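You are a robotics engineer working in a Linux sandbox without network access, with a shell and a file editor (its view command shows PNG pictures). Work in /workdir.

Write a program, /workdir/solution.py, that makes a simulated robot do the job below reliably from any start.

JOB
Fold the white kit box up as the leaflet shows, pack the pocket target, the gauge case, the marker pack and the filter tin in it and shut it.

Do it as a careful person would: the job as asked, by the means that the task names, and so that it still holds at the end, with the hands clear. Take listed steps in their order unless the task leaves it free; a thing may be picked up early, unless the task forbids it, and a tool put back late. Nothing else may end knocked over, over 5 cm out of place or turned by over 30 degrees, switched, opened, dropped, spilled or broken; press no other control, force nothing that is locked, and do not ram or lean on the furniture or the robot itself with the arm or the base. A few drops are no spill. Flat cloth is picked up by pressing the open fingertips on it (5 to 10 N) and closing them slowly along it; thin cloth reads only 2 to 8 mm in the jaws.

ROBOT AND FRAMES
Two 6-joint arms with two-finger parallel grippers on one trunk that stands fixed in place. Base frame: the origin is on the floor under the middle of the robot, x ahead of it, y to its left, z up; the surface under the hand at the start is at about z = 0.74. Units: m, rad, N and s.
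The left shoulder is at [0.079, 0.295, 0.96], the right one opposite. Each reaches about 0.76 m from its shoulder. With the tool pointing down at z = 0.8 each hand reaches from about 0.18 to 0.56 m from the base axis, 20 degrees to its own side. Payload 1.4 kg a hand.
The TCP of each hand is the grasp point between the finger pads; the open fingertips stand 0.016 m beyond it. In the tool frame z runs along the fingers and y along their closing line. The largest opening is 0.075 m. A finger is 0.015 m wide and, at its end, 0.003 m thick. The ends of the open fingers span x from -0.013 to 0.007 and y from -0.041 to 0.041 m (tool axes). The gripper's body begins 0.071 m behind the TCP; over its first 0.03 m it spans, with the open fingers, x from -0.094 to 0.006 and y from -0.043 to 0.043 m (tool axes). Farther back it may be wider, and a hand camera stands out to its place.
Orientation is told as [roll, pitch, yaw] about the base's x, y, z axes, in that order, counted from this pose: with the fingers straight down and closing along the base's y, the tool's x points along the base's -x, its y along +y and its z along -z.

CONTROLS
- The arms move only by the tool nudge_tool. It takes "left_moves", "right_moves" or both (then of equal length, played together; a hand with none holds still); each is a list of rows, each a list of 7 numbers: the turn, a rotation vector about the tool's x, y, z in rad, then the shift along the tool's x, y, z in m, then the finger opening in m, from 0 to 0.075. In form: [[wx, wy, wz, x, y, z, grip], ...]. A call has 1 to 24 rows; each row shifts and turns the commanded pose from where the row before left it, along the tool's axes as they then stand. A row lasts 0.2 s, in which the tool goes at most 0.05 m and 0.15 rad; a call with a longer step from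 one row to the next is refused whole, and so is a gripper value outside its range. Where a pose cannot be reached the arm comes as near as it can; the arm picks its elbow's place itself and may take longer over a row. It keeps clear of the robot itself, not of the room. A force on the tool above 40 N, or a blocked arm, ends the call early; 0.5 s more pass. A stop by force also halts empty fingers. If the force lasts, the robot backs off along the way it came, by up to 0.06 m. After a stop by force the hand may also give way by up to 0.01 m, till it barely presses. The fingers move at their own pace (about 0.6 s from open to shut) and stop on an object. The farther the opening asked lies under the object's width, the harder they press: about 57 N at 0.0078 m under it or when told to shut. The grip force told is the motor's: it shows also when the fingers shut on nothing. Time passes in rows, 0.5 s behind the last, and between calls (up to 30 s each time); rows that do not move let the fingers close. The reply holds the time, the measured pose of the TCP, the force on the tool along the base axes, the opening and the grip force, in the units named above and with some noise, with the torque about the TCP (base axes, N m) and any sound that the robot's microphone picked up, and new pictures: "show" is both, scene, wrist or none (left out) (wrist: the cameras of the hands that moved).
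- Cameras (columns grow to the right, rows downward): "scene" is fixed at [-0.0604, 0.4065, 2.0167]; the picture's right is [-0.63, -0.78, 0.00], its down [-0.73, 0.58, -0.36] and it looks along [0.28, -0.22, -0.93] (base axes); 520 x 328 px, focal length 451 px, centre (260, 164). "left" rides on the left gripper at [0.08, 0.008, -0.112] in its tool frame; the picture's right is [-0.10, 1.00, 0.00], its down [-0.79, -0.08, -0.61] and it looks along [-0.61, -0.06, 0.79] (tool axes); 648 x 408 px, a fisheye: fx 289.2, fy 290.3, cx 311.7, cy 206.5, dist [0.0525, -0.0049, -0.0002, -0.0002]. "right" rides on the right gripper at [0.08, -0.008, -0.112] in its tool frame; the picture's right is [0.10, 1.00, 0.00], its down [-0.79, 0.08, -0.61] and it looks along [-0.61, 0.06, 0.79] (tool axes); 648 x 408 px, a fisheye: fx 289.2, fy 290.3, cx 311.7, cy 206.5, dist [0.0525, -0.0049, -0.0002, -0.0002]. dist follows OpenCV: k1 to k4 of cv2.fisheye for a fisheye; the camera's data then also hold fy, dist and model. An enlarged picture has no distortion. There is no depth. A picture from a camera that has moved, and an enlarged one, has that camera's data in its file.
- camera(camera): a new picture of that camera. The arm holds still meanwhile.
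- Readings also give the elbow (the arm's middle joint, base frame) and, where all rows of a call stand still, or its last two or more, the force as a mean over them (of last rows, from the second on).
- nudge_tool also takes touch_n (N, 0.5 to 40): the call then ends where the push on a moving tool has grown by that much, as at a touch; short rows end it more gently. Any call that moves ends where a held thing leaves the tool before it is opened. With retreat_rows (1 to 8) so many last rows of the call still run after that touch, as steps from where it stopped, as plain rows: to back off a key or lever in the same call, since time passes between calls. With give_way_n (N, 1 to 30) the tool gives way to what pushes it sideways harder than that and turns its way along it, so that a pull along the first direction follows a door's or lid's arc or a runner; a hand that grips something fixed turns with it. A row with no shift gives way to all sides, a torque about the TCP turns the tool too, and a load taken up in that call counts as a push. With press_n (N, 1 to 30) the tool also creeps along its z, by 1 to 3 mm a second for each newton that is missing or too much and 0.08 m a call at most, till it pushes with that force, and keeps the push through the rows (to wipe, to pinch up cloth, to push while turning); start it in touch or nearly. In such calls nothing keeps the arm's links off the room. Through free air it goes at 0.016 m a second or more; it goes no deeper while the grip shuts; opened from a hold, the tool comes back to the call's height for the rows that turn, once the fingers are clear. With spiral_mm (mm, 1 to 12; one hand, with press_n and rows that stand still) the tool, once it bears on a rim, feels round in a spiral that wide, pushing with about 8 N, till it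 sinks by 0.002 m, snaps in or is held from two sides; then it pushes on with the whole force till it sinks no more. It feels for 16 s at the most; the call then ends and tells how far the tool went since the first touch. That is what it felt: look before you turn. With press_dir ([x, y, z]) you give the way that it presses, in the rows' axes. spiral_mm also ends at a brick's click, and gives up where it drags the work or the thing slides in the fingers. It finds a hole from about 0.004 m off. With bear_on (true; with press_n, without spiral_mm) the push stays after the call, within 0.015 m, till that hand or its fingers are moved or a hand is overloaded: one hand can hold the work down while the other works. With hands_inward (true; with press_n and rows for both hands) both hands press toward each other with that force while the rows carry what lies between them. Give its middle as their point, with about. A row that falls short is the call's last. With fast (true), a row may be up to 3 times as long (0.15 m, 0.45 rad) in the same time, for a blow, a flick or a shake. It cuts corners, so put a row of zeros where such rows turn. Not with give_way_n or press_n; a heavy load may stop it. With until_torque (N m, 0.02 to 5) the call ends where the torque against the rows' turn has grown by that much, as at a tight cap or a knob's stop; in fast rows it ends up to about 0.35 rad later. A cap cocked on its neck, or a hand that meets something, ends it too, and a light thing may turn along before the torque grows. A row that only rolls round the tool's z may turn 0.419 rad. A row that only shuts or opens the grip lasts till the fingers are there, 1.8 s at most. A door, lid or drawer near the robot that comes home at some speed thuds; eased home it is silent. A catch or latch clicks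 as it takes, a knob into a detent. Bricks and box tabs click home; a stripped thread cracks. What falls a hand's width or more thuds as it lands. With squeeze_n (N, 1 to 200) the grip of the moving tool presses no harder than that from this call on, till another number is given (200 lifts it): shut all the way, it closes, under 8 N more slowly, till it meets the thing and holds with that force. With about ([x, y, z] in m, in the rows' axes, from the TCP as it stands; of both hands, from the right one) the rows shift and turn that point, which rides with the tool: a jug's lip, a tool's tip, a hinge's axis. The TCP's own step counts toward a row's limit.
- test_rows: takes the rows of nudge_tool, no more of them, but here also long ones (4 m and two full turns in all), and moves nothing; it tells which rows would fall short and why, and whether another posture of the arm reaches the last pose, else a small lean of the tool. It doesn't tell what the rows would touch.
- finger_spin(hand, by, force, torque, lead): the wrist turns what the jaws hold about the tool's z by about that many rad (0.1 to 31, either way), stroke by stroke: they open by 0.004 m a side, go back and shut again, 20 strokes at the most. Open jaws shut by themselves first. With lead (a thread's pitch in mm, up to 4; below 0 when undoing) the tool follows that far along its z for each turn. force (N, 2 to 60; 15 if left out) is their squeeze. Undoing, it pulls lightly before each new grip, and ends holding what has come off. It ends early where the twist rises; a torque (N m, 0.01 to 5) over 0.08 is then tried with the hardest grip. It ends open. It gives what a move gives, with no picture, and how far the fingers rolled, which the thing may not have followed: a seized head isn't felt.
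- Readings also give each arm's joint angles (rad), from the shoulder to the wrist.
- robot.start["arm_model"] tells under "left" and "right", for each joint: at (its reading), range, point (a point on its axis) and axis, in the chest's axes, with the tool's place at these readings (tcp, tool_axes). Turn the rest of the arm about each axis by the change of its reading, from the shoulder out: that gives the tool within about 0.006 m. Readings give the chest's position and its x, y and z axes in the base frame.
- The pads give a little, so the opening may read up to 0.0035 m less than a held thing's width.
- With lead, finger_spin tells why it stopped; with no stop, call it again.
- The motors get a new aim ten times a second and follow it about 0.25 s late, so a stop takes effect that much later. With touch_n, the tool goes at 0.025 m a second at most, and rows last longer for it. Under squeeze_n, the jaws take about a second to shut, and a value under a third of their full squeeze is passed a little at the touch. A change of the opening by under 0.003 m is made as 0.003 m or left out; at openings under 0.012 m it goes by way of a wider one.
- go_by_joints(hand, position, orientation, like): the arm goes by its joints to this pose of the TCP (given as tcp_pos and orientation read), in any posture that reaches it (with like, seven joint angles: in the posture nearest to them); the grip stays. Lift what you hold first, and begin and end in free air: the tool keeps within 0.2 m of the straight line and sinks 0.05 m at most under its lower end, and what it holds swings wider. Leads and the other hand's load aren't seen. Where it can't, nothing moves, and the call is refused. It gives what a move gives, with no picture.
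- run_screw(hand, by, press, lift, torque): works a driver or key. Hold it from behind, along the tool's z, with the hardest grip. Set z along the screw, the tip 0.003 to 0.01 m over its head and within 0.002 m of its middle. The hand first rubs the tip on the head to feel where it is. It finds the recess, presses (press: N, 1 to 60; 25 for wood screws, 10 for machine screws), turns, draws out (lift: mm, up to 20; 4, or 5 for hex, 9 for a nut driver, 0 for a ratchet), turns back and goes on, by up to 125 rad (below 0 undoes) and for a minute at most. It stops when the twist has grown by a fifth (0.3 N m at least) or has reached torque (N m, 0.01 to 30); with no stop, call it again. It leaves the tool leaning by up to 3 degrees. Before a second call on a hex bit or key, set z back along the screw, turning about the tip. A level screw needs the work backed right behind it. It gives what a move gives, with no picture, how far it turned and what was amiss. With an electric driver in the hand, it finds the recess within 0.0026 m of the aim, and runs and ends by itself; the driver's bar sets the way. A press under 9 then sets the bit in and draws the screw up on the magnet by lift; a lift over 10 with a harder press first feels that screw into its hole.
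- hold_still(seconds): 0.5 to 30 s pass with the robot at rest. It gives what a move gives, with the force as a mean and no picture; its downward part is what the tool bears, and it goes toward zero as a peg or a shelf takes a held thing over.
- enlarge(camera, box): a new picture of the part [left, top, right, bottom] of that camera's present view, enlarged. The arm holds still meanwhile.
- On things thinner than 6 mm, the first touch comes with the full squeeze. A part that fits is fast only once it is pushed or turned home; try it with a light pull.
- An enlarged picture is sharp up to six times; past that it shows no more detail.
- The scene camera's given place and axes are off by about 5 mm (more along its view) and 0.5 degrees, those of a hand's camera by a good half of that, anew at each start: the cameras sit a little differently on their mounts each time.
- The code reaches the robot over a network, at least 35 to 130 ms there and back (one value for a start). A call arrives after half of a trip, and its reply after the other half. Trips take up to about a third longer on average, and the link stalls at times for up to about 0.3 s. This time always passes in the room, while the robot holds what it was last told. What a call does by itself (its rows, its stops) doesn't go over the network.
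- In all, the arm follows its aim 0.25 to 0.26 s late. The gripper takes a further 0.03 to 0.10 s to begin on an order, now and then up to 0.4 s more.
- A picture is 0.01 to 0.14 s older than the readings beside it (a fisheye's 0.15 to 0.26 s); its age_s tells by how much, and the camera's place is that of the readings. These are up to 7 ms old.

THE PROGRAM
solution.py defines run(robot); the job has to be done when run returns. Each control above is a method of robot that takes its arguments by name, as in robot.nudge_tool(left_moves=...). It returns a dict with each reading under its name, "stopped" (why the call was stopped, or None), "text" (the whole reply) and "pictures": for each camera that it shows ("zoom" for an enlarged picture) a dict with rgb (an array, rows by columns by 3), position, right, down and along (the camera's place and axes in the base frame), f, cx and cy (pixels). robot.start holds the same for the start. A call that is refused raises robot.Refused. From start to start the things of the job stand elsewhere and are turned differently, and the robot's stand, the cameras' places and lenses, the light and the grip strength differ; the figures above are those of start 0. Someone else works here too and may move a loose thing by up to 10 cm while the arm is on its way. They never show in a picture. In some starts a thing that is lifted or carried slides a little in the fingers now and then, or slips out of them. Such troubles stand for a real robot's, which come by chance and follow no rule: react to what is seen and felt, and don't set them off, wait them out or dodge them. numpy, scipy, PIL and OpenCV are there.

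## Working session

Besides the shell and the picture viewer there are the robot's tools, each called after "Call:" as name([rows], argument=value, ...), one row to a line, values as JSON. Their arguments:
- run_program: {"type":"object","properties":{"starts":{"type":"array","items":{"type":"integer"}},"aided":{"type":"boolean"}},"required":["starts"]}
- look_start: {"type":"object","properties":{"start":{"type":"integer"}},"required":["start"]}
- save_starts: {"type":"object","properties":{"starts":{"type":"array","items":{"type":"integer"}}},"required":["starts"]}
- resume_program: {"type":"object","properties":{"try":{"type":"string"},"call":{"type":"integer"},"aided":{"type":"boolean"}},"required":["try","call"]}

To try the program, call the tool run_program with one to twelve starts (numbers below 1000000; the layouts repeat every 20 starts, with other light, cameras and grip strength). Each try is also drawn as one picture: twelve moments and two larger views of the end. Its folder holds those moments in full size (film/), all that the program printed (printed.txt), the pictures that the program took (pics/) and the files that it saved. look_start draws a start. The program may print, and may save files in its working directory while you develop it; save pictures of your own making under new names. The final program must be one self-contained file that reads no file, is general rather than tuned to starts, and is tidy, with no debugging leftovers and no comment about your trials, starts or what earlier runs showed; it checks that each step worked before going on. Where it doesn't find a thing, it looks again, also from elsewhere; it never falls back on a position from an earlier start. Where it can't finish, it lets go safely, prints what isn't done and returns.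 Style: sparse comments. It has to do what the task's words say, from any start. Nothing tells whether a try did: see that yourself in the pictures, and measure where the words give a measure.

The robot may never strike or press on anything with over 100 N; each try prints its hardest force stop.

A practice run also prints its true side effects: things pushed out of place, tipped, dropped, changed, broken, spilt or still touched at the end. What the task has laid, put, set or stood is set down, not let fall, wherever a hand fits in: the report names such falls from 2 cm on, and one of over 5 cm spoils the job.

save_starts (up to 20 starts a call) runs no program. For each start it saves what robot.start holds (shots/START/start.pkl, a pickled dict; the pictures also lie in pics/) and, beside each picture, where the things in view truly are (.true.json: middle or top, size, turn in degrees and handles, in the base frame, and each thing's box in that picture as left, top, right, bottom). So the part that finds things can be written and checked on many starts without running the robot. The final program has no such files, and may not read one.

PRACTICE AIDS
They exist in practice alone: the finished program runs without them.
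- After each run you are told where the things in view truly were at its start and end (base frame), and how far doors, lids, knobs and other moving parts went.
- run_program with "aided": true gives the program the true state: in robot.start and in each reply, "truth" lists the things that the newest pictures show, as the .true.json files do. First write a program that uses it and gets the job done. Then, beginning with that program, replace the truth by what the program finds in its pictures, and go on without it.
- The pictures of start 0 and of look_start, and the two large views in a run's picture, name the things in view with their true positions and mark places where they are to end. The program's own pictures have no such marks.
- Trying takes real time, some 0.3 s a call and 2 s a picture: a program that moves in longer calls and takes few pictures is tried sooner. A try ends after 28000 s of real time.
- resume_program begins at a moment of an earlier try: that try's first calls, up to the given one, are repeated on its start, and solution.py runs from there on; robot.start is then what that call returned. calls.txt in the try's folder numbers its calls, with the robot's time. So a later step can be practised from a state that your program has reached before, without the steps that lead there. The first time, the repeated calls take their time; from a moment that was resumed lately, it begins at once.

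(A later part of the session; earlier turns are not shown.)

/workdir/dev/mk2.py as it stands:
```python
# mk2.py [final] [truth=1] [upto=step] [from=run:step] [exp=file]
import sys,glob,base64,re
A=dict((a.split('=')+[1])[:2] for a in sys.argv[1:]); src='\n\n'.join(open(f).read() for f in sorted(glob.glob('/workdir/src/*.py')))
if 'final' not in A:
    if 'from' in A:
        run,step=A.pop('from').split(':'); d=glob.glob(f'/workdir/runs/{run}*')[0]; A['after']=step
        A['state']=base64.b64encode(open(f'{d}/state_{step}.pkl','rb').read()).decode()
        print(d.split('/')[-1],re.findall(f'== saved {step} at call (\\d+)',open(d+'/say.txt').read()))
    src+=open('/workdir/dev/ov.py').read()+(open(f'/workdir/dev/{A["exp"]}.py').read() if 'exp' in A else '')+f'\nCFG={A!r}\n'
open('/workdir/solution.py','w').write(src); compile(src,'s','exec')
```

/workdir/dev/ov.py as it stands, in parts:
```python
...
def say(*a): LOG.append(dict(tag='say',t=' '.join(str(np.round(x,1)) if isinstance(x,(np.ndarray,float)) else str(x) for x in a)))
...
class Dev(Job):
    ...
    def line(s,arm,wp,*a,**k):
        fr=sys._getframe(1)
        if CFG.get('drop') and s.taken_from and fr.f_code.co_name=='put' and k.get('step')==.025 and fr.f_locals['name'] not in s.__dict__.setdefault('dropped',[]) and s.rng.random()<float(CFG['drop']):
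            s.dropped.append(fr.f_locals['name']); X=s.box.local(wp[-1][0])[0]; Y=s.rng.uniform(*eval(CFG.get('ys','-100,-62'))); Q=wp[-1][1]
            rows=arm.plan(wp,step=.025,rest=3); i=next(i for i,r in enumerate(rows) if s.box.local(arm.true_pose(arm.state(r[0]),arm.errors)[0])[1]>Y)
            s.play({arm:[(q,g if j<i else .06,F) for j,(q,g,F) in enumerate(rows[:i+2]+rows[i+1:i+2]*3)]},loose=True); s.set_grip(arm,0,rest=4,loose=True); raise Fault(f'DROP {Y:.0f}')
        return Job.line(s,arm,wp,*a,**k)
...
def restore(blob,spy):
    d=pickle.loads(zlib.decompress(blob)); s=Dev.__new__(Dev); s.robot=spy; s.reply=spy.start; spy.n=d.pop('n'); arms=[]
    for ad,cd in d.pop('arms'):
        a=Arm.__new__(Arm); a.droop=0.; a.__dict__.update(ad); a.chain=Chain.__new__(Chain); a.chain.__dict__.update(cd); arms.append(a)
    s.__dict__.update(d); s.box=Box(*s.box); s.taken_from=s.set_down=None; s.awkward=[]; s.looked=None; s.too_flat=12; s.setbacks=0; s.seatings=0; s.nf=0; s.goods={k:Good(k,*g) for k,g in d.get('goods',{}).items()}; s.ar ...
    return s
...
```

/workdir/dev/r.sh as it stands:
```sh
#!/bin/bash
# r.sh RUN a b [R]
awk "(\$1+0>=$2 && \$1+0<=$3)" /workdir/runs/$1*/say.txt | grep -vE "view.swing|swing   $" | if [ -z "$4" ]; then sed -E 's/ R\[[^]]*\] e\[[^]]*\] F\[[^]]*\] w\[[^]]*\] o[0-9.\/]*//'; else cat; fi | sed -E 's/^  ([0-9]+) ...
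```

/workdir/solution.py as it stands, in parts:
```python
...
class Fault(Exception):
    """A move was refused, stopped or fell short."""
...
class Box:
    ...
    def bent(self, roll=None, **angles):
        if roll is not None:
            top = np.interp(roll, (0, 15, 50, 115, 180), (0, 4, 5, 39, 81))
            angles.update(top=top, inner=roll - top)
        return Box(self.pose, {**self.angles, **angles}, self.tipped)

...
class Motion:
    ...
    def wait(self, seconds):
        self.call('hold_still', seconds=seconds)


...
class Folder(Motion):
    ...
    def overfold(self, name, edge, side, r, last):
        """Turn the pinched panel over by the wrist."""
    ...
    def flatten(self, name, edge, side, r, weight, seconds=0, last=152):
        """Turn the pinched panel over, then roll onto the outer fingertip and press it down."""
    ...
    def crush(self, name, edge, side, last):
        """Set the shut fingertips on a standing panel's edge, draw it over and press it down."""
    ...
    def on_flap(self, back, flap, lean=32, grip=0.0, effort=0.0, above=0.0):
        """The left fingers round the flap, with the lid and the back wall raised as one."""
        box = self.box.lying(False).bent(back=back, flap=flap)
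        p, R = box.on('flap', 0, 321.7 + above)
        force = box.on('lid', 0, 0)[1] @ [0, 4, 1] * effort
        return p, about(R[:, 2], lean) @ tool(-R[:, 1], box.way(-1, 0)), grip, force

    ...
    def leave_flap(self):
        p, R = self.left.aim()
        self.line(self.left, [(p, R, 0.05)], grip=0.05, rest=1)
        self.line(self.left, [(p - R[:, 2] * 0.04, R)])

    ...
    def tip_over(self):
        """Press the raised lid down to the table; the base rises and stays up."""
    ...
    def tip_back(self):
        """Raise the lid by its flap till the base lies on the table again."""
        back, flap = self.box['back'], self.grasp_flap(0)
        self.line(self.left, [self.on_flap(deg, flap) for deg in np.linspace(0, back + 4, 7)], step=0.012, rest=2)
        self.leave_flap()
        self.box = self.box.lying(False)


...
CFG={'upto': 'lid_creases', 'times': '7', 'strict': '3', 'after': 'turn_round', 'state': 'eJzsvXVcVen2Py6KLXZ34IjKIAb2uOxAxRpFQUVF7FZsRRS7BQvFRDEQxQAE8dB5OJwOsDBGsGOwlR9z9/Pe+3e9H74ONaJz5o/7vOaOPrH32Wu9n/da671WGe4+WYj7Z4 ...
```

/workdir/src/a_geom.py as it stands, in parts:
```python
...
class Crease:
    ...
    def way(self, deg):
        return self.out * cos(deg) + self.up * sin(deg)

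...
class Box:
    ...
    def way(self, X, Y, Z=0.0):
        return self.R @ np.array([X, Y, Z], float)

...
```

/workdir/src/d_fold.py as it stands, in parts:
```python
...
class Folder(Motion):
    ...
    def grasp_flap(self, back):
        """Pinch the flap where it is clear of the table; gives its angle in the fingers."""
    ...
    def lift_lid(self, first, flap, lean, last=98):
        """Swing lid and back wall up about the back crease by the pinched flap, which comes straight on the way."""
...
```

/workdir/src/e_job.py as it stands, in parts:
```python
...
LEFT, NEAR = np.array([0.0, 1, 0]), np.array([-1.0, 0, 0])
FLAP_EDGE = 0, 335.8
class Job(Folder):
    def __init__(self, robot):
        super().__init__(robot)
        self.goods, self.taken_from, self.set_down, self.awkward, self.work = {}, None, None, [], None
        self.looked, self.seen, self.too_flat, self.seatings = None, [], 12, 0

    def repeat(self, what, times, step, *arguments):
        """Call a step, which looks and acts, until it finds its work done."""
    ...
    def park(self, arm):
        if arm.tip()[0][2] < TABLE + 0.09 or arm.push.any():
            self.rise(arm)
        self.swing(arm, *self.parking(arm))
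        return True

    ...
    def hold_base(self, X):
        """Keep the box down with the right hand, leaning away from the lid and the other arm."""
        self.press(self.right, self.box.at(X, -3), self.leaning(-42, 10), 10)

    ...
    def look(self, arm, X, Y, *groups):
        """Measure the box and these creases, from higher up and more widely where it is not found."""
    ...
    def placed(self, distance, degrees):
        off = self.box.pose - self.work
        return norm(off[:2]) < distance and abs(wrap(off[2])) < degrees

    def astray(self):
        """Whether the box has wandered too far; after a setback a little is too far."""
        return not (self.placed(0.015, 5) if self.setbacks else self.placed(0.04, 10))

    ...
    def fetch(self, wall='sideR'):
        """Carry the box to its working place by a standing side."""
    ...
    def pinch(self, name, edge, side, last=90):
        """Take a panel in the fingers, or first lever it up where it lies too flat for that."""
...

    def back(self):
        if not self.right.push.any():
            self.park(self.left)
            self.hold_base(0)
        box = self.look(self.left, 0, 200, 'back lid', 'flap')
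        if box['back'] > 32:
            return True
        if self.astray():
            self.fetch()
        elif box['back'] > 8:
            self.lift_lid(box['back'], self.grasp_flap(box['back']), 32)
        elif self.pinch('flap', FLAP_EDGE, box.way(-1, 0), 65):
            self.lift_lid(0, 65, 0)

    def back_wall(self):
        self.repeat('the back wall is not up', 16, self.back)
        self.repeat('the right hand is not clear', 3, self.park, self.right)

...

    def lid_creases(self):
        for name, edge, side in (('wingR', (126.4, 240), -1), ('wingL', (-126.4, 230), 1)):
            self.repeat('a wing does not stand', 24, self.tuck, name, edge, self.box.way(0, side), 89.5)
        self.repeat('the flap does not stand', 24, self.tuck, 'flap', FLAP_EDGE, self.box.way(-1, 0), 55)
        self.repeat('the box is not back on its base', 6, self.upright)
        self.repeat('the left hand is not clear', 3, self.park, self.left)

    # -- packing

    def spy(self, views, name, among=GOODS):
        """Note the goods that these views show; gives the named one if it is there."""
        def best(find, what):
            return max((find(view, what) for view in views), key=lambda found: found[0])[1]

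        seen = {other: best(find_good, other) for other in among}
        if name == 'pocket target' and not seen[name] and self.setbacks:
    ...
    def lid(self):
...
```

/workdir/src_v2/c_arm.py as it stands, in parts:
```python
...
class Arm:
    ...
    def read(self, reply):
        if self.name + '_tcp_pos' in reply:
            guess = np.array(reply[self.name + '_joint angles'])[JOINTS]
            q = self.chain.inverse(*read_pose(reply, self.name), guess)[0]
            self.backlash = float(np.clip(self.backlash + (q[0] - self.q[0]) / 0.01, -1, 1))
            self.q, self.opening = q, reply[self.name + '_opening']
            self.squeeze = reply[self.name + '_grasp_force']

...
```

Call:
resume_program(try="128_start212", call=279, aided=true)

```text
start 212: the program ran to its end; ended at 892 s after 64 calls; force stops 0; side effects: none; picture: runs/132_start212/film.png
truly, at the start (base frame, m): white kit box middle [0.35, 0.171, 0.741], turned 173.0 degrees; pocket target middle [0.293, -0.234, 0.752], turned -90.0 degrees; white kit box inside top [0.35, 0.169, 0.743], turned 173.0 degrees; gauge case middle [0.293, -0.31, 0.754], turned -90.0 degrees; marker pack middle [0.397, -0.234, 0.753], turned -90.0 degrees; filter tin middle [0.397, -0.31, 0.753], turned -90.0 degrees; kit goods tray middle [0.345, -0.272, 0.746], turned -90.0 degrees; white kit box right back ear middle [0.222, 0.075, 0.741], turned to 0.0 degrees (shut 90.0, open 0.0); white kit box back wall middle [0.337, 0.061, 0.741], turned to -0.0 degrees (shut 90.0, open 0.0); white kit box right lid wing middle [0.219, -0.035, 0.741], turned to 0.0 degrees (shut 90.0, open 0.0); white kit box lid middle [0.325, -0.044, 0.741], turned to 0.0 degrees (shut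 90.0, open 0.0); white kit box lid flap middle [0.313, -0.144, 0.741], turned to 0.0 degrees (shut 90.0, open 0.0); white kit box right side middle [0.235, 0.184, 0.741], turned to 0.0 degrees (shut 90.0, open 0.0); white kit box left back ear middle [0.452, 0.048, 0.741], turned to 0.0 degrees (shut 90.0, open 0.0); white kit box left lid wing middle [0.429, -0.06, 0.741], turned to 0.0 degrees (shut 90.0, open 0.0); white kit box left side middle [0.465, 0.157, 0.741], turned to 0.0 degrees (shut 90.0, open 0.0)
truly, at the end (base frame, m): white kit box middle [0.445, 0.029, 0.741], turned 14.0 degrees; pocket target middle [0.293, -0.234, 0.752], turned -90.0 degrees; white kit box inside top [0.445, 0.031, 0.743], turned 14.0 degrees; gauge case middle [0.293, -0.31, 0.754], turned -90.0 degrees; marker pack middle [0.397, -0.234, 0.753], turned -90.0 degrees; filter tin middle [0.397, -0.31, 0.753], turned -90.0 degrees; kit goods tray middle [0.345, -0.272, 0.746], turned -90.0 degrees; white kit box left back ear middle [0.362, 0.095, 0.765], turned to 87.6 degrees (shut 90.0, open 0.0); white kit box left side middle [0.357, 0.006, 0.766], turned to 90.1 degrees (shut 90.0, open 0.0); white kit box right back ear middle [0.487, 0.127, 0.765], turned to 88.2 degrees (shut 90.0, open 0.0); white kit box back wall middle [0.418, 0.136, 0.742], turned to 0.1 degrees (shut 90.0, open 0.0); white kit box wall top middle [0.466, -0.052, 0.79], turned to 84.4 degrees (shut 90.0, open 0.0); white kit box left lid wing middle [0.288, 0.215, 0.742], turned to 1.4 degrees (shut 90.0, open 0.0); white kit box lid middle [0.391, 0.239, 0.742], turned to -0.1 degrees (shut 90.0, open 0.0); white kit box right side middle [0.534, 0.052, 0.766], turned to 90.3 degrees (shut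 90.0, open 0.0); white kit box inner wall middle [0.465, -0.048, 0.767], turned to 94.7 degrees (shut 90.0, open 0.0)
truly, parts that move: white kit box right back ear turns from 90 (shut) to 0 (open) degrees: 0 at the start, -78.8 to 155.2 on the way, 88.2 at the end; white kit box back wall turns from 90 (shut) to 0 (open) degrees: -0 at the start, -0.8 to 8.2 on the way, 0.1 at the end; white kit box right lid wing turns from 90 (shut) to 0 (open) degrees: 0 at the start, 0 to 1.4 on the way, 1.4 at the end; white kit box lid turns from 90 (shut) to 0 (open) degrees: 0 at the start, -0.3 to 9.8 on the way, -0.1 at the end; white kit box lid flap turns from 90 (shut) to 0 (open) degrees: 0 at the start, -0.1 to 54.9 on the way, 28 at the end; white kit box right side turns from 90 (shut) to 0 (open) degrees: 0 at the start, 0 to 163.1 on the way, 90.3 at the end; white kit box left back ear turns from 90 (shut) to 0 (open) degrees: 0 at the start, -77 to 153.3 on the way, 87.6 at the end; white kit box left lid wing turns from 90 (shut) to 0 (open) degrees: 0 at the start, 0 to 1.4 on the way, 1.4 at the end
Not done: the box is not to be seen
```

```bash
cd /workdir; dev/r.sh 132 0 999 | cut -c1-150
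```

```text
281 swing L[-89 442 258] e[-3 3 -1] F[1 -1 1] w[1 1 0] o74.9/0   
283 swing   
284 press   
285 rise   
286 rise BOX[391 88 1]  
288 swing   
look 291 back_wall.back [391 83 1]   3.6s ERR [-1 1 0] top-4 inner+5
293 swing L[2 306 72] e[2 -1 -1] F[0 0 -1] w[0 0 0] o63.8/0   
294 lever L[-1 308 6] e[-1 -2 0] F[0 0 0] w[0 0 0] o63.8/0   
295 lever L[-1 306 2] e[-1 -4 0] F[0 -3 -23] w[0 0 0] o63.8/0   
296 lever L[0 305 2] e[0 -2 0] F[0 -3 -22] w[0 0 0] o59.3/15   
297 lever L[-1 299 15] e[-1 -2 -1] F[1 -4 -20] w[-1 0 0] o50.9/8 flap=46  
298 lever L[0 301 13] e[0 2 -2] F[0 -3 -11] w[1 0 0] o35.7/0 BOX[391 84 1] flap=20  
299 lever L[0 311 22] e[1 8 4] F[0 -1 -4] w[3 0 0] o60.4/0   
300 lever L[-1 302 86] e[-1 -2 -2] F[0 0 1] w[0 0 0] o60.8/0   
301 rise L[-2 300 121] e[0 -1 -1] F[0 0 1] w[0 0 0] o60.8/0   
303 swing L[-87 439 261] e[0 1 1] F[0 0 0] w[0 0 0] o60.8/0   
305 swing   
306 press   
307 rise   
308 rise   
310 swing   
look 313 back_wall.back [391 78 1]  flap=20 3.6s ERR [-1 0 0] top-4 inner+4
315 swing L[1 341 54] e[1 -1 -2] F[0 0 0] w[0 0 0] o35.7/0   
316 take L[-1 323 12] e[-1 1 -1] F[0 0 -1] w[0 0 0] o35.7/0   
318 take L[8 327 16] e[8 5 7] F[-1 0 -4] w[1 -2 0] o12.2/0   
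319 take L[8 320 27] e[8 12 3] F[-1 -1 -7] w[2 -2 1] o3.0/50 BOX[391 79 1] flap=43  
321 lift_lid L[5 49 243] e[5 -5 9] F[0 -1 1] w[-2 -2 -1] o1.9/50 BOX[448 -107 -1]t28 lid=10 back=8  
322 wait   
323 lift_lid L[-2 224 187] e[-2 -2 -3] F[0 1 2] w[0 1 0] o1.9/50 BOX[472 33 11]t23 flap=30 lid=3 back=3  
324 leave_flap L[-1 225 188] e[-1 -1 -2] F[0 0 1] w[0 0 0] o49.8/0 BOX[445 29 14] flap=28 lid=0 back=0  
325 leave_flap L[-14 246 221] e[0 0 -1] F[0 0 1] w[0 0 0] o49.8/0   
327 swing L[-84 432 261] e[3 -1 1] F[0 0 -1] w[0 0 0] o49.8/0   
329 swing   
330 press   
331 rise   
332 rise   
334 swing   
look 337 back_wall.back NOT FOUND
look 340 back_wall.back NOT FOUND
look 343 back_wall.back NOT FOUND
END FAILED 343 Unfinished('the box is not to be seen') ['back_wall', 'repeat', 'repeat', 'back', 'look']
```

View /workdir/runs/132_start212/film.png

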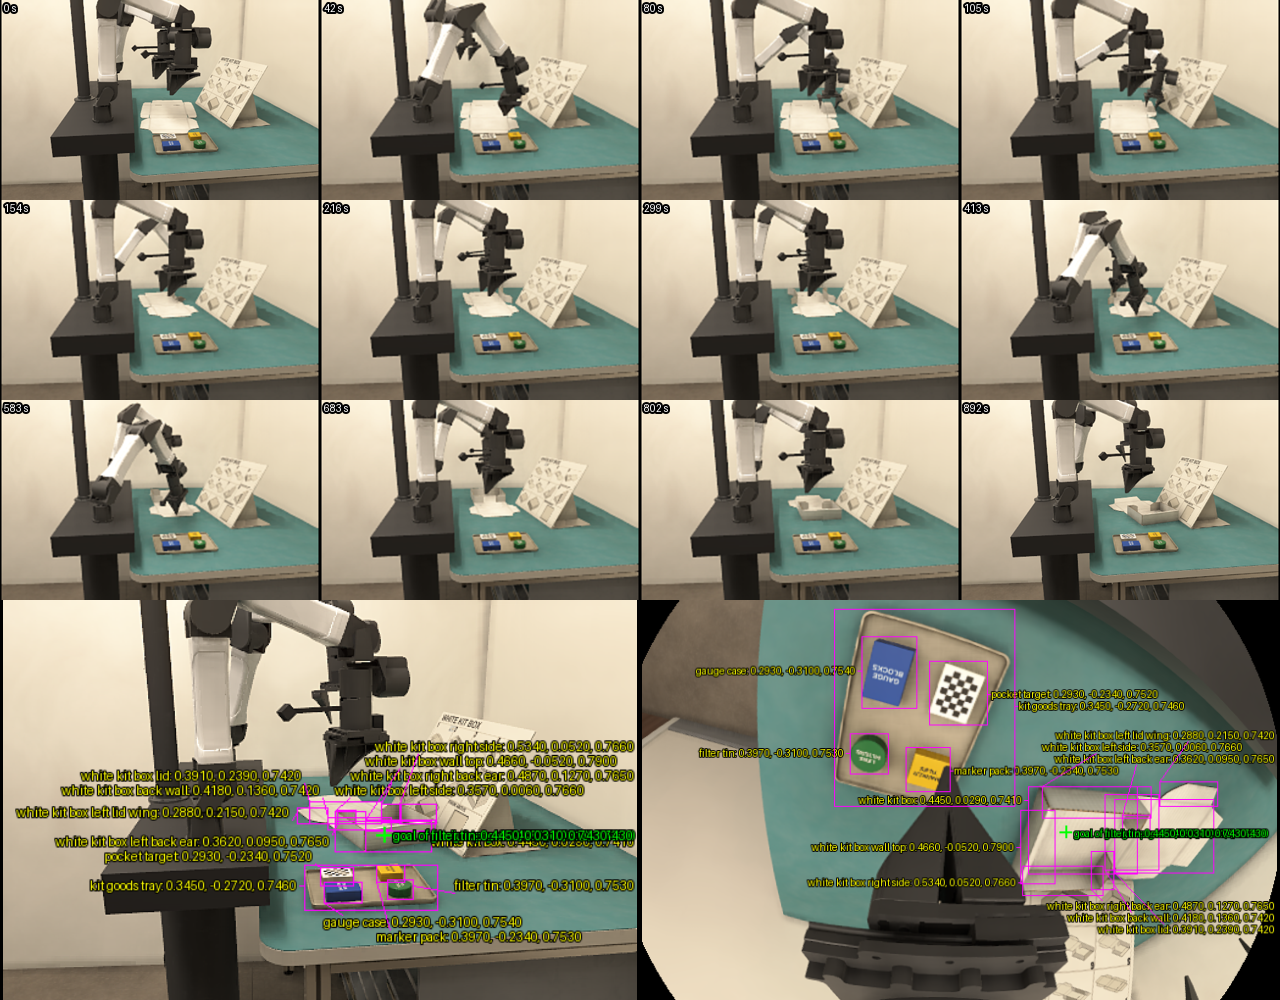

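```bash
cd /workdir; python3 - <<'E'
s=open('src/e_job.py').read()
i,j=s.index('    def back(self):'),s.index('    def back_wall(self):')
s=s[:i]+'''    def back(self):
        box = self.look(self.left, 0, 140, 'back lid', 'flap')
        if box['back'] > 32:
            return True
        if self.astray():
            self.fetch()
            return False
        if box['back'] > 8 or box['flap'] >= self.too_flat:
            self.park(self.left)
            self.hold_base(0)
        if box['back'] > 8:
            self.lift_lid(box['back'], self.grasp_flap(box['back']), 32)
        elif self.pinch('flap', FLAP_EDGE, box.way(-1, 0), 65):
            self.lift_lid(0, 65, 0)

'''+s[j:]
open('src/e_job.py','w').write(s)
E
cd dev; python3 mk2.py from=128_start212:turn_round upto=lid_creases times=7 strict=3
```

```text
128_start212 ['279']
```

Call:
resume_program(try="128_start212", call=279, aided=true)

```text
start 212: the program ran to its end; ended at 1119 s after 151 calls; force stops 0; side effects: none; picture: runs/133_start212/film.png
truly, at the start (base frame, m): white kit box middle [0.35, 0.171, 0.741], turned 173.0 degrees; pocket target middle [0.293, -0.234, 0.752], turned -90.0 degrees; white kit box inside top [0.35, 0.169, 0.743], turned 173.0 degrees; gauge case middle [0.293, -0.31, 0.754], turned -90.0 degrees; marker pack middle [0.397, -0.234, 0.753], turned -90.0 degrees; filter tin middle [0.397, -0.31, 0.753], turned -90.0 degrees; kit goods tray middle [0.345, -0.272, 0.746], turned -90.0 degrees; white kit box right back ear middle [0.222, 0.075, 0.741], turned to 0.0 degrees (shut 90.0, open 0.0); white kit box back wall middle [0.337, 0.061, 0.741], turned to -0.0 degrees (shut 90.0, open 0.0); white kit box right lid wing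 middle [0.219, -0.035, 0.741], turned to 0.0 degrees (shut 90.0, open 0.0); white kit box lid middle [0.325, -0.044, 0.741], turned to 0.0 degrees (shut 90.0, open 0.0); white kit box lid flap middle [0.313, -0.144, 0.741], turned to 0.0 degrees (shut 90.0, open 0.0); white kit box right side middle [0.235, 0.184, 0.741], turned to 0.0 degrees (shut 90.0, open 0.0); white kit box left back ear middle [0.452, 0.048, 0.741], turned to 0.0 degrees (shut 90.0, open 0.0); white kit box left lid wing middle [0.429, -0.06, 0.741], turned to 0.0 degrees (shut 90.0, open 0.0); white kit box left side middle [0.465, 0.157, 0.741], turned to 0.0 degrees (shut 90.0, open 0.0)
truly, at the end (base frame, m): white kit box middle [0.386, 0.076, 0.741], turned 3.0 degrees; pocket target middle [0.293, -0.234, 0.752], turned -90.0 degrees; white kit box inside top [0.385, 0.078, 0.743], turned 3.0 degrees; gauge case middle [0.293, -0.31, 0.754], turned -90.0 degrees; marker pack middle [0.397, -0.234, 0.753], turned -90.0 degrees; filter tin middle [0.397, -0.31, 0.753], turned -90.0 degrees; kit goods tray middle [0.345, -0.272, 0.746], turned -90.0 degrees; white kit box lid flap middle [0.375, 0.325, 0.889], turned to 66.4 degrees (shut 90.0, open 0.0); white kit box wall top middle [0.389, -0.007, 0.79], turned to 84.1 degrees (shut 90.0, open 0.0); white kit box front wall middle [0.389, -0.011, 0.766], turned to 89.4 degrees (shut 90.0, open 0.0); white kit box inner wall middle [0.389, -0.003, 0.767], turned to 95.0 degrees (shut 90.0, open 0.0); white kit box left lid wing middle [0.292, 0.253, 0.838], turned to 93.8 degrees (shut 90.0, open 0.0); white kit box lid middle [0.377, 0.265, 0.821], turned to -0.9 degrees (shut 90.0, open 0.0); white kit box right lid wing middle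 [0.463, 0.26, 0.838], turned to 96.0 degrees (shut 90.0, open 0.0); white kit box left side middle [0.294, 0.072, 0.766], turned to 90.1 degrees (shut 90.0, open 0.0); white kit box right side middle [0.477, 0.08, 0.766], turned to 90.2 degrees (shut 90.0, open 0.0)
truly, parts that move: white kit box right back ear turns from 90 (shut) to 0 (open) degrees: 0 at the start, 0 to 90 on the way, 89.8 at the end; white kit box back wall turns from 90 (shut) to 0 (open) degrees: -0 at the start, -0.2 to 90.5 on the way, 38.4 at the end; white kit box right lid wing turns from 90 (shut) to 0 (open) degrees: 0 at the start, 0 to 171.3 on the way, 96 at the end; white kit box lid turns from 90 (shut) to 0 (open) degrees: 0 at the start, -0.9 to 8.5 on the way, -0.9 at the end; white kit box lid flap turns from 90 (shut) to 0 (open) degrees: 0 at the start, -2.8 to 127.4 on the way, 66.4 at the end; white kit box right side turns from 90 (shut) to 0 (open) degrees: 0 at the start, 0 to 90.3 on the way, 90.2 at the end; white kit box left back ear turns from 90 (shut) to 0 (open) degrees: 0 at the start, 0 to 90 on the way, 89.5 at the end; white kit box left lid wing turns from 90 (shut) to 0 (open) degrees: 0 at the start, 0 to 167.1 on the way, 93.8 at the end
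```

```bash
cd /workdir; dev/r.sh 133 0 999 | cut -c1-150 | grep -vE "^[0-9]+ (swing|rise|press)"
```

```text
look 282 back_wall.back [392 83 1]   6.8s ERR [-1 -1 -1] top-4 inner+5
285 lever L[-1 308 6] e[-1 -2 0] F[0 0 1] w[0 0 0] o63.8/0   
286 lever L[0 306 2] e[0 -4 0] F[0 -3 -24] w[0 0 0] o63.8/0   
287 lever L[0 306 2] e[0 -1 0] F[0 -4 -23] w[0 0 0] o60.0/15   
288 lever L[0 300 16] e[0 -1 -1] F[1 -3 -21] w[0 0 0] o50.5/8 flap=47  
289 lever L[0 301 13] e[0 1 -2] F[0 -2 -12] w[0 0 0] o36.1/0 BOX[392 83 2] flap=20  
290 lever L[-1 311 22] e[0 7 4] F[0 -1 -4] w[3 0 0] o60.8/0   
291 lever L[0 302 88] e[1 -2 0] F[0 0 -1] w[0 0 0] o61.2/0   
look 294 back_wall.back [392 77 1]  flap=21 4.0s ERR [-1 0 -1] top-4 inner+5
302 take L[-3 322 12] e[-3 1 -1] F[0 0 1] w[0 0 0] o36.1/0   
305 take L[1 323 16] e[1 2 7] F[0 0 -5] w[0 -1 0] o12.5/1   
306 take L[3 310 25] e[3 3 1] F[-1 1 -5] w[0 -1 0] o1.9/50 flap=64  
308 lift_lid L[3 54 240] e[3 0 5] F[1 -2 2] w[-1 0 1] o2.3/50 flap=-3 back=90 bearL=90 bearR=90  
309 wait   
310 lift_lid L[2 227 194] e[2 1 3] F[1 -1 -2] w[0 0 0] o2.3/50 BOX[392 88 2]t1 flap=4 back=52 lid=1  
311 leave_flap L[0 226 195] e[0 -1 5] F[1 -1 -4] w[-1 0 0] o50.2/0 flap=9 back=47  
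312 leave_flap L[-14 246 226] e[-1 0 3] F[1 -2 -4] w[-1 0 0] o50.2/0 back=41  
look 320 back_wall.back [391 76 1]  back=39 3.7s ERR [0 0 0] top-3 inner+4
== saved back_wall at call 322 t=847
look 325 lid_creases.tuck [391 77 1]   1.9s ERR [0 0 0] front+4 top-3 inner+4 sideL+3
328 tip_over L[0 250 5] e[0 0 0] F[0 0 -2] w[0 0 0] o0.0/35 BOX[390 98 1]t34 back=34  
329 tip_over L[-1 250 84] e[-1 0 -1] F[0 0 1] w[0 0 0] o0.0/34   
look 332 lid_creases.tuck [390 78 0] TIPPED back=33 1.8s ERR [-2 1 0] top-3 inner+4
335 lever L[97 238 5] e[-2 -2 -1] F[0 0 1] w[0 0 0] o65.0/0   
336 lever L[91 239 -3] e[-8 -1 -4] F[-4 0 -23] w[0 1 0] o64.6/0   
337 lever L[93 240 0] e[-4 0 -1] F[-4 0 -24] w[0 0 0] o58.9/14   
338 lever L[80 239 12] e[-11 -1 -4] F[-1 -1 -14] w[0 2 0] o38.0/0 wingR=8  
339 lever L[67 238 4] e[-13 -2 -7] F[-2 0 -12] w[0 3 0] o5.7/0   
340 lever L[89 239 17] e[4 -1 2] F[-1 0 -1] w[0 -1 0] o48.3/0   
341 lever L[83 240 84] e[-2 1 0] F[0 0 0] w[0 0 0] o48.3/0   
look 344 lid_creases.tuck [389 78 0] TIPPED wingR=8 1.9s ERR [-2 1 0] top-3 inner+4
347 lever L[97 238 4] e[-2 -2 -1] F[0 0 1] w[0 0 0] o65.0/0   
348 lever L[92 238 -1] e[-8 -2 -3] F[-4 0 -23] w[0 1 0] o64.6/0   
349 lever L[93 238 0] e[-3 -2 -1] F[-4 0 -23] w[0 0 0] o58.1/16   
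350 lever L[89 239 11] e[-3 -1 -3] F[-2 0 -14] w[0 0 0] o40.7/1 BOX[386 96 3]t33 wingR=32  
351 lever L[90 239 10] e[1 0 -1] F[-2 0 -13] w[0 0 0] o36.5/15 wingR=28  
352 lever L[99 239 16] e[6 0 3] F[-1 0 -2] w[0 -1 0] o50.2/0 wingR=18  
353 lever L[91 240 82] e[-3 1 -1] F[0 0 2] w[0 0 0] o50.5/0   
look 356 lid_creases.tuck [387 77 2] TIPPED wingR=20 1.6s ERR [-1 2 0] top-3 inner+4
359 take L[109 238 8] e[-1 -2 -1] F[0 0 2] w[0 0 0] o42.9/0   
360 take L[113 238 13] e[2 -2 7] F[0 0 -6] w[0 0 0] o16.3/11 wingR=30  
361 take L[88 238 31] e[1 -2 4] F[1 0 -6] w[0 0 0] o2.3/50 BOX[383 97 3]t33 wingR=89  
362 flatten L[60 238 18] e[-5 -2 -3] F[2 -1 -13] w[-1 1 0] o1.9/50 wingR=139  
363 flatten L[47 239 7] e[-13 -1 -10] F[0 0 -11] w[0 3 0] o9.9/3 wingR=165  
364 flatten L[47 240 6] e[-10 0 -10] F[-2 1 -6] w[0 2 0] o19.0/0 wingR=171  
365 flatten L[82 242 31] e[-2 2 0] F[0 0 -1] w[0 0 0] o33.4/0 wingR=96  
366 flatten L[85 243 72] e[1 3 1] F[0 0 -1] w[0 0 0] o33.4/0   
look 369 lid_creases.tuck [382 78 2] TIPPED wingR=97 1.9s ERR [-2 2 0] top-3 inner+4 sideL+3
372 lever L[-100 230 6] e[-1 0 0] F[0 1 -2] w[0 0 0] o65.0/0   
373 lever L[-101 229 3] e[-1 -1 1] F[5 1 -23] w[0 0 0] o65.0/0   
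374 lever L[-97 229 1] e[0 -1 0] F[4 0 -21] w[0 0 0] o55.5/15   
375 lever L[-88 228 12] e[2 -2 -4] F[4 0 -18] w[-1 0 0] o41.8/0 wingL=22  
376 lever L[-74 226 2] e[15 -2 -10] F[1 0 -9] w[-1 -3 -1] o0.0/9 wingL=18  
377 lever L[-98 227 17] e[-6 -1 3] F[1 0 -2] w[0 1 0] o51.7/0   
378 lever L[-93 228 84] e[0 0 0] F[0 0 0] w[0 0 0] o51.7/0 BOX[383 95 3]t33  
look 381 lid_creases.tuck [383 77 2] TIPPED wingL=18 1.8s ERR [-1 2 -1] top-3 inner+4
384 take L[-110 229 7] e[-1 -1 -1] F[0 0 0] w[0 0 0] o46.0/0   
385 take L[-115 230 6] e[-5 0 1] F[1 1 -7] w[0 0 0] o20.5/14 BOX[384 97 3]t33  
386 take L[-89 229 33] e[-2 -1 6] F[0 2 -11] w[1 0 0] o1.9/50 wingL=89  
387 flatten L[-60 230 22] e[6 0 -2] F[2 0 -8] w[0 -2 0] o1.9/50 wingL=132  
388 flatten L[-47 228 6] e[12 -2 -13] F[2 -1 -4] w[-1 -3 0] o9.9/6 wingL=167  
389 flatten L[-49 229 8] e[7 -1 -9] F[1 -1 -4] w[-1 -1 0] o16.0/0   
390 flatten L[-80 230 31] e[4 0 -1] F[-1 0 3] w[-1 -1 0] o32.7/0 BOX[384 95 2]t33 wingL=94  
391 flatten L[-84 230 71] e[0 0 -2] F[0 0 2] w[0 0 0] o32.7/0   
look 394 lid_creases.tuck [384 77 1] TIPPED wingL=95 1.7s ERR [-2 1 0] top-3 inner+4
397 lever L[-2 309 4] e[-2 0 -1] F[0 0 2] w[0 0 0] o63.8/0   
398 lever L[-3 307 2] e[-3 -3 0] F[0 -3 -23] w[0 0 0] o63.8/0   
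399 lever L[-2 305 2] e[-2 -1 0] F[0 -4 -21] w[0 0 0] o55.1/14   
400 lever L[-2 301 12] e[-2 -2 0] F[1 -4 -19] w[0 0 1] o49.4/9 flap=45  
401 lever L[-2 304 13] e[0 3 0] F[0 -3 -10] w[1 0 0] o34.6/17 BOX[384 88 2]t34 flap=35  
402 lever L[-2 312 18] e[0 7 4] F[0 -2 -2] w[2 0 0] o59.7/0 flap=15  
403 lever L[-3 303 85] e[0 -2 0] F[0 0 0] w[0 0 0] o59.7/0   
look 406 lid_creases.tuck [384 69 1] TIPPED flap=16 1.8s ERR [-2 0 0] top-3 inner+4
409 take L[-3 326 11] e[-3 2 -1] F[0 0 0] w[0 0 0] o35.0/0   
410 take L[0 328 7] e[0 4 -1] F[0 -1 -4] w[0 0 0] o12.9/9 flap=11  
411 take L[0 299 36] e[0 1 10] F[0 2 -9] w[0 0 0] o1.9/51 flap=88  
412 overfold L[0 275 30] e[0 -1 1] F[0 2 -3] w[0 0 0] o1.9/50 flap=127  
413 overfold L[0 296 36] e[0 -2 0] F[0 1 -4] w[0 0 0] o1.9/50 flap=89  
414 let_go L[0 296 36] e[0 -1 1] F[0 0 -1] w[0 0 0] o50.2/0 flap=66  
415 let_go L[0 297 85] e[0 -1 -1] F[0 0 0] w[0 0 0] o50.2/0   
look 418 lid_creases.tuck [384 69 1] TIPPED flap=68 1.7s ERR [-2 2 0] top-3 inner+4
421 grasp_flap L[-1 305 24] e[-1 0 0] F[0 0 0] w[0 0 0] o12.2/0   
422 grasp_flap L[-1 304 24] e[-1 0 0] F[0 0 0] w[0 0 0] o2.3/50 flap=72  
423 tip_back L[-2 247 152] e[-2 1 -1] F[0 0 0] w[0 0 0] o2.3/50 BOX[386 76 3] back=38  
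424 leave_flap L[-2 246 152] e[-2 1 -1] F[0 0 0] w[0 0 0] o49.8/0 flap=66  
425 leave_flap L[-21 236 183] e[0 2 -2] F[-1 -1 2] w[0 0 0] o49.8/0   
look 428 lid_creases.upright [387 70 2]  back=38 1.6s ERR [-1 0 -1] top-3 inner+4
== saved lid_creases at call 430 t=1119
END ok bearR=90 back=38 wingR=96 lid=-1 flap=66 sideR=90 bearL=90 wingL=94 sideL=90 front=89 top=84 fearR=90 inner=95 fearL=90
```

```bash
cd /workdir; python3 - <<'E'
import glob,pickle,zlib,os
out=[]
for f in sorted(glob.glob('runs/1[12]*/state_pack.pkl'))[-60:]:
    try: d=pickle.loads(zlib.decompress(open(f,'rb').read()))
    except Exception as e: continue
    a=d['T']['ang']
    if a: out.append(f"{f.split('/')[1].replace('_start',':')} b{a.get('back',0):.1f} f{a.get('flap',0):.0f}")
print(' | '.join(out))
E
grep -n "def drop\|def orders" -A3 src/c_arm.py | head; grep -E "FAULT" runs/128_*/say.txt | sed -E 's/runs.128_start//; s/.say.txt:FAULT//' | grep -E "tuck|lid_creases|back" | cut -c1-150
```

```text
111:124 b40.0 f49 | 113:124 b37.1 f49 | 114:124 b39.8 f49 | 115:140 b39.6 f51 | 115:141 b40.1 f49 | 115:143 b39.6 f50 | 115:145 b40.2 f50 | 115:148 b39.1 f49 | 115:152 b39.2 f49 | 115:158 b37.5 f50 | 115:159 b39.1 f50 | 115:166 b40.1 f50 | 115:169 b39.9 f50 | 117:147 b40.5 f50 | 117:170 b39.3 f49 | 117:171 b39.3 f50 | 117:173 b39.1 f49 | 117:174 b39.6 f50 | 117:175 b39.1 f49 | 117:176 b39.7 f51 | 117:177 b40.2 f50 | 117:182 b39.2 f49 | 117:184 b39.3 f49 | 117:186 b39.9 f50 | 117:192 b39.1 f52 | 118:121 b40.0 f49 | 118:122 b37.9 f50 | 118:123 b40.2 f50 | 118:125 b38.8 f52 | 118:128 b37.8 f48 | 118:129 b40.1 f50 | 118:130 b39.8 f51 | 118:133 b38.6 f49 | 118:138 b39.4 f50 | 118:139 b38.8 f48 | 120:144 b38.6 f50 | 120:149 b39.7 f48 | 120:150 b39.3 f51 | 120:157 b39.4 f47 | 120:160 b39.3 f49 | 120:162 b38.7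 f50 | 120:165 b39.7 f49 | 120:172 b38.4 f51 | 120:178 b38.1 f49 | 120:179 b40.1 f49 | 123:212 b39.6 f48 | 123:215 b39.3 f50 | 123:218 b39.0 f49 | 128:211 b37.7 f50 | 128:212 b34.8 f47 | 128:215 b39.6 f50 | 128:220 b39.5 f49 | 128:222 b39.4 f49 | 128:226 b39.7 f50 | 128:230 b39.4 f49 | 128:237 b38.8 f50 | 128:238 b39.5 f49 | 128:239 b39.8 f48 | 128:252 b38.9 f49 | 128:255 b38.5 f49
191:    def orders(self, rows):
192-        """What to ask of the joints so that they keep to the rows despite their friction and give."""
193-        orders, before, lead = [], self.goal, self.lead
194-        for q, grip, push in rows:
212 300 lid_creases stopped in row 6 (left hand): the arm was blocked (hand on something outside); the commanded pose is now the measured one ['tuck',
215 310 lid_creases stopped in row 2 (left hand): the force on the tool passed its limit at 40 N (the readings are from after the stop); the commanded
252 273 lid_creases stopped in row 6 (left hand): the arm was blocked (hand on something outside); the commanded pose is now the measured one ['tuck',
```

```bash
cd /workdir; python3 - <<'E'
s=open('src/e_job.py').read()
i,j=s.index('    def back(self):'),s.index('    # -- packing')
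s=s[:i]+'''    def raise_back(self):
        """Lift the lid by its flap while the right hand keeps the base down."""
        back = self.box['back']
        if back or self.box['flap'] >= self.too_flat:
            self.park(self.left)
            self.hold_base(0)
        if back:
            self.lift_lid(back, self.grasp_flap(back), 32)
        elif self.pinch('flap', FLAP_EDGE, self.box.way(-1, 0), 65):
            self.lift_lid(0, 65, 0)

    def back(self):
        box = self.look(self.left, 0, 140, 'back lid', 'flap')
        if box['back'] > 33:
            return True
        if box['back'] < 8:
            self.box = box.bent(back=0, lid=0)
        if self.astray():
            self.fetch()
        else:
            self.raise_back()

    def back_wall(self):
        self.repeat('the back wall is not up', 16, self.back)
        self.repeat('the right hand is not clear', 3, self.park, self.right)

    def tuck(self, name, edge, side, least):
        """Crease a wing or the flap till it rests beyond an angle, with the box tipped onto its lid."""
        box = self.look(self.left, 0, 240, 'back', name)
        if box[name] > least:
            return True
        if self.astray():
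            self.fetch()
        elif not box.tipped:
            self.tippings += 1
            if self.tippings % 2:
                self.tip_over()
            else:  # it has not stayed over, so the back crease is set again
                self.back_again()
        elif box[name] > 70:
            self.crush(name, edge, NEAR, 162)
        elif r := self.pinch(name, edge, side):
            if name == 'flap':
                self.overfold(name, edge, side, r, 128)
            else:
                self.flatten(name, edge, side, r, 10)

    def on_base(self):
        if self.look(self.left, 0, 240, 'back', 'flap').tipped:
            return self.tip_back()
        return self.placed(0.015, 5) or self.fetch()

    def lid_creases(self):
        for name, edge, side in (('wingR', (126.4, 240), -1), ('wingL', (-126.4, 230), 1)):
            self.repeat('a wing does not stand', 26, self.tuck, name, edge, self.box.way(0, side), 89.5)
        self.repeat('the flap does not stand', 24, self.tuck, 'flap', FLAP_EDGE, self.box.way(-1, 0), 55)
        self.repeat('the box is not back on its base', 8, self.on_base)
        self.repeat('the left hand is not clear', 3, self.park, self.left)

'''+s[j:]
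s=s.replace('''                self.back_again()
''','''                self.raise_back()
                self.park(self.left)
                self.park(self.right)
''')
a="self.looked, self.seen, self.too_flat, self.seatings = None, [], 12, 0"
assert a in s
s=s.replace(a,"self.looked, self.seen, self.too_flat, self.seatings, self.tippings = None, [], 12, 0, 0")
open('src/e_job.py','w').write(s)
s=open('dev/ov.py').read()
s=s.replace("s.seatings=0; s.nf=0;","s.seatings=0; s.tippings=0; s.nf=0;")
open('dev/ov.py','w').write(s)
open('dev/x_mix.py','w').write('''
def _kind(s):
    if not hasattr(s,'kind'): s.kind=int(CFG['kind']) if 'kind' in CFG else int(s.rng.integers(4)); say('KIND',s.kind)
    return s.kind
def _lift(s,first,flap,lean,last=98):
    k=_kind(s); s.lifts=getattr(s,'lifts',0)+1
    if s.lifts==1 and k in (1,2):
        last=int(s.rng.integers(35,60)) if k==1 else int(s.rng.integers(76,86)); say('WEAK LIFT',last)
        s.line(s.left,[s.on_flap(first+f*(last-first),flap*(1-f*last/98),max(lean,20*(f*last/98)**2),0,1) for f in np.linspace(0,1,13)],rest=1)
        if k==1: raise Fault('forced')
        s.wait(12); s.line(s.left,[s.on_flap(d,8,15) for d in np.linspace(last,46,4)[1:]],rest=1); s.leave_flap(); s.box=s.box.bent(back=35,flap=10); return
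    Job.lift_lid(s,first,flap,lean,last)
def _back(s):
    if _kind(s)==2 and getattr(s,'lifts',0)==1 and s.look(s.left,0,140,'back lid','flap')['back']>20: return True
    return Job.back(s)
def _tuck(s,name,*a):
    if _kind(s)==3 and name=='wingL' and s.box.tipped and not hasattr(s,'forced'):
        s.forced=1; s.look(s.left,0,240,'back',name); w=s.work; s.work=w+[.025,.01,3]; say('FORCED FETCH'); s.fetch(); s.work=w; return False
    return Job.tuck(s,name,*a)
Dev.lift_lid,Dev.back,Dev.tuck=_lift,_back,_tuck
''')
E
cd dev; python3 mk2.py exp=x_mix; python3 -m pyflakes ../solution.py 2>/dev/null | head -5
```

```text
(no output)
```

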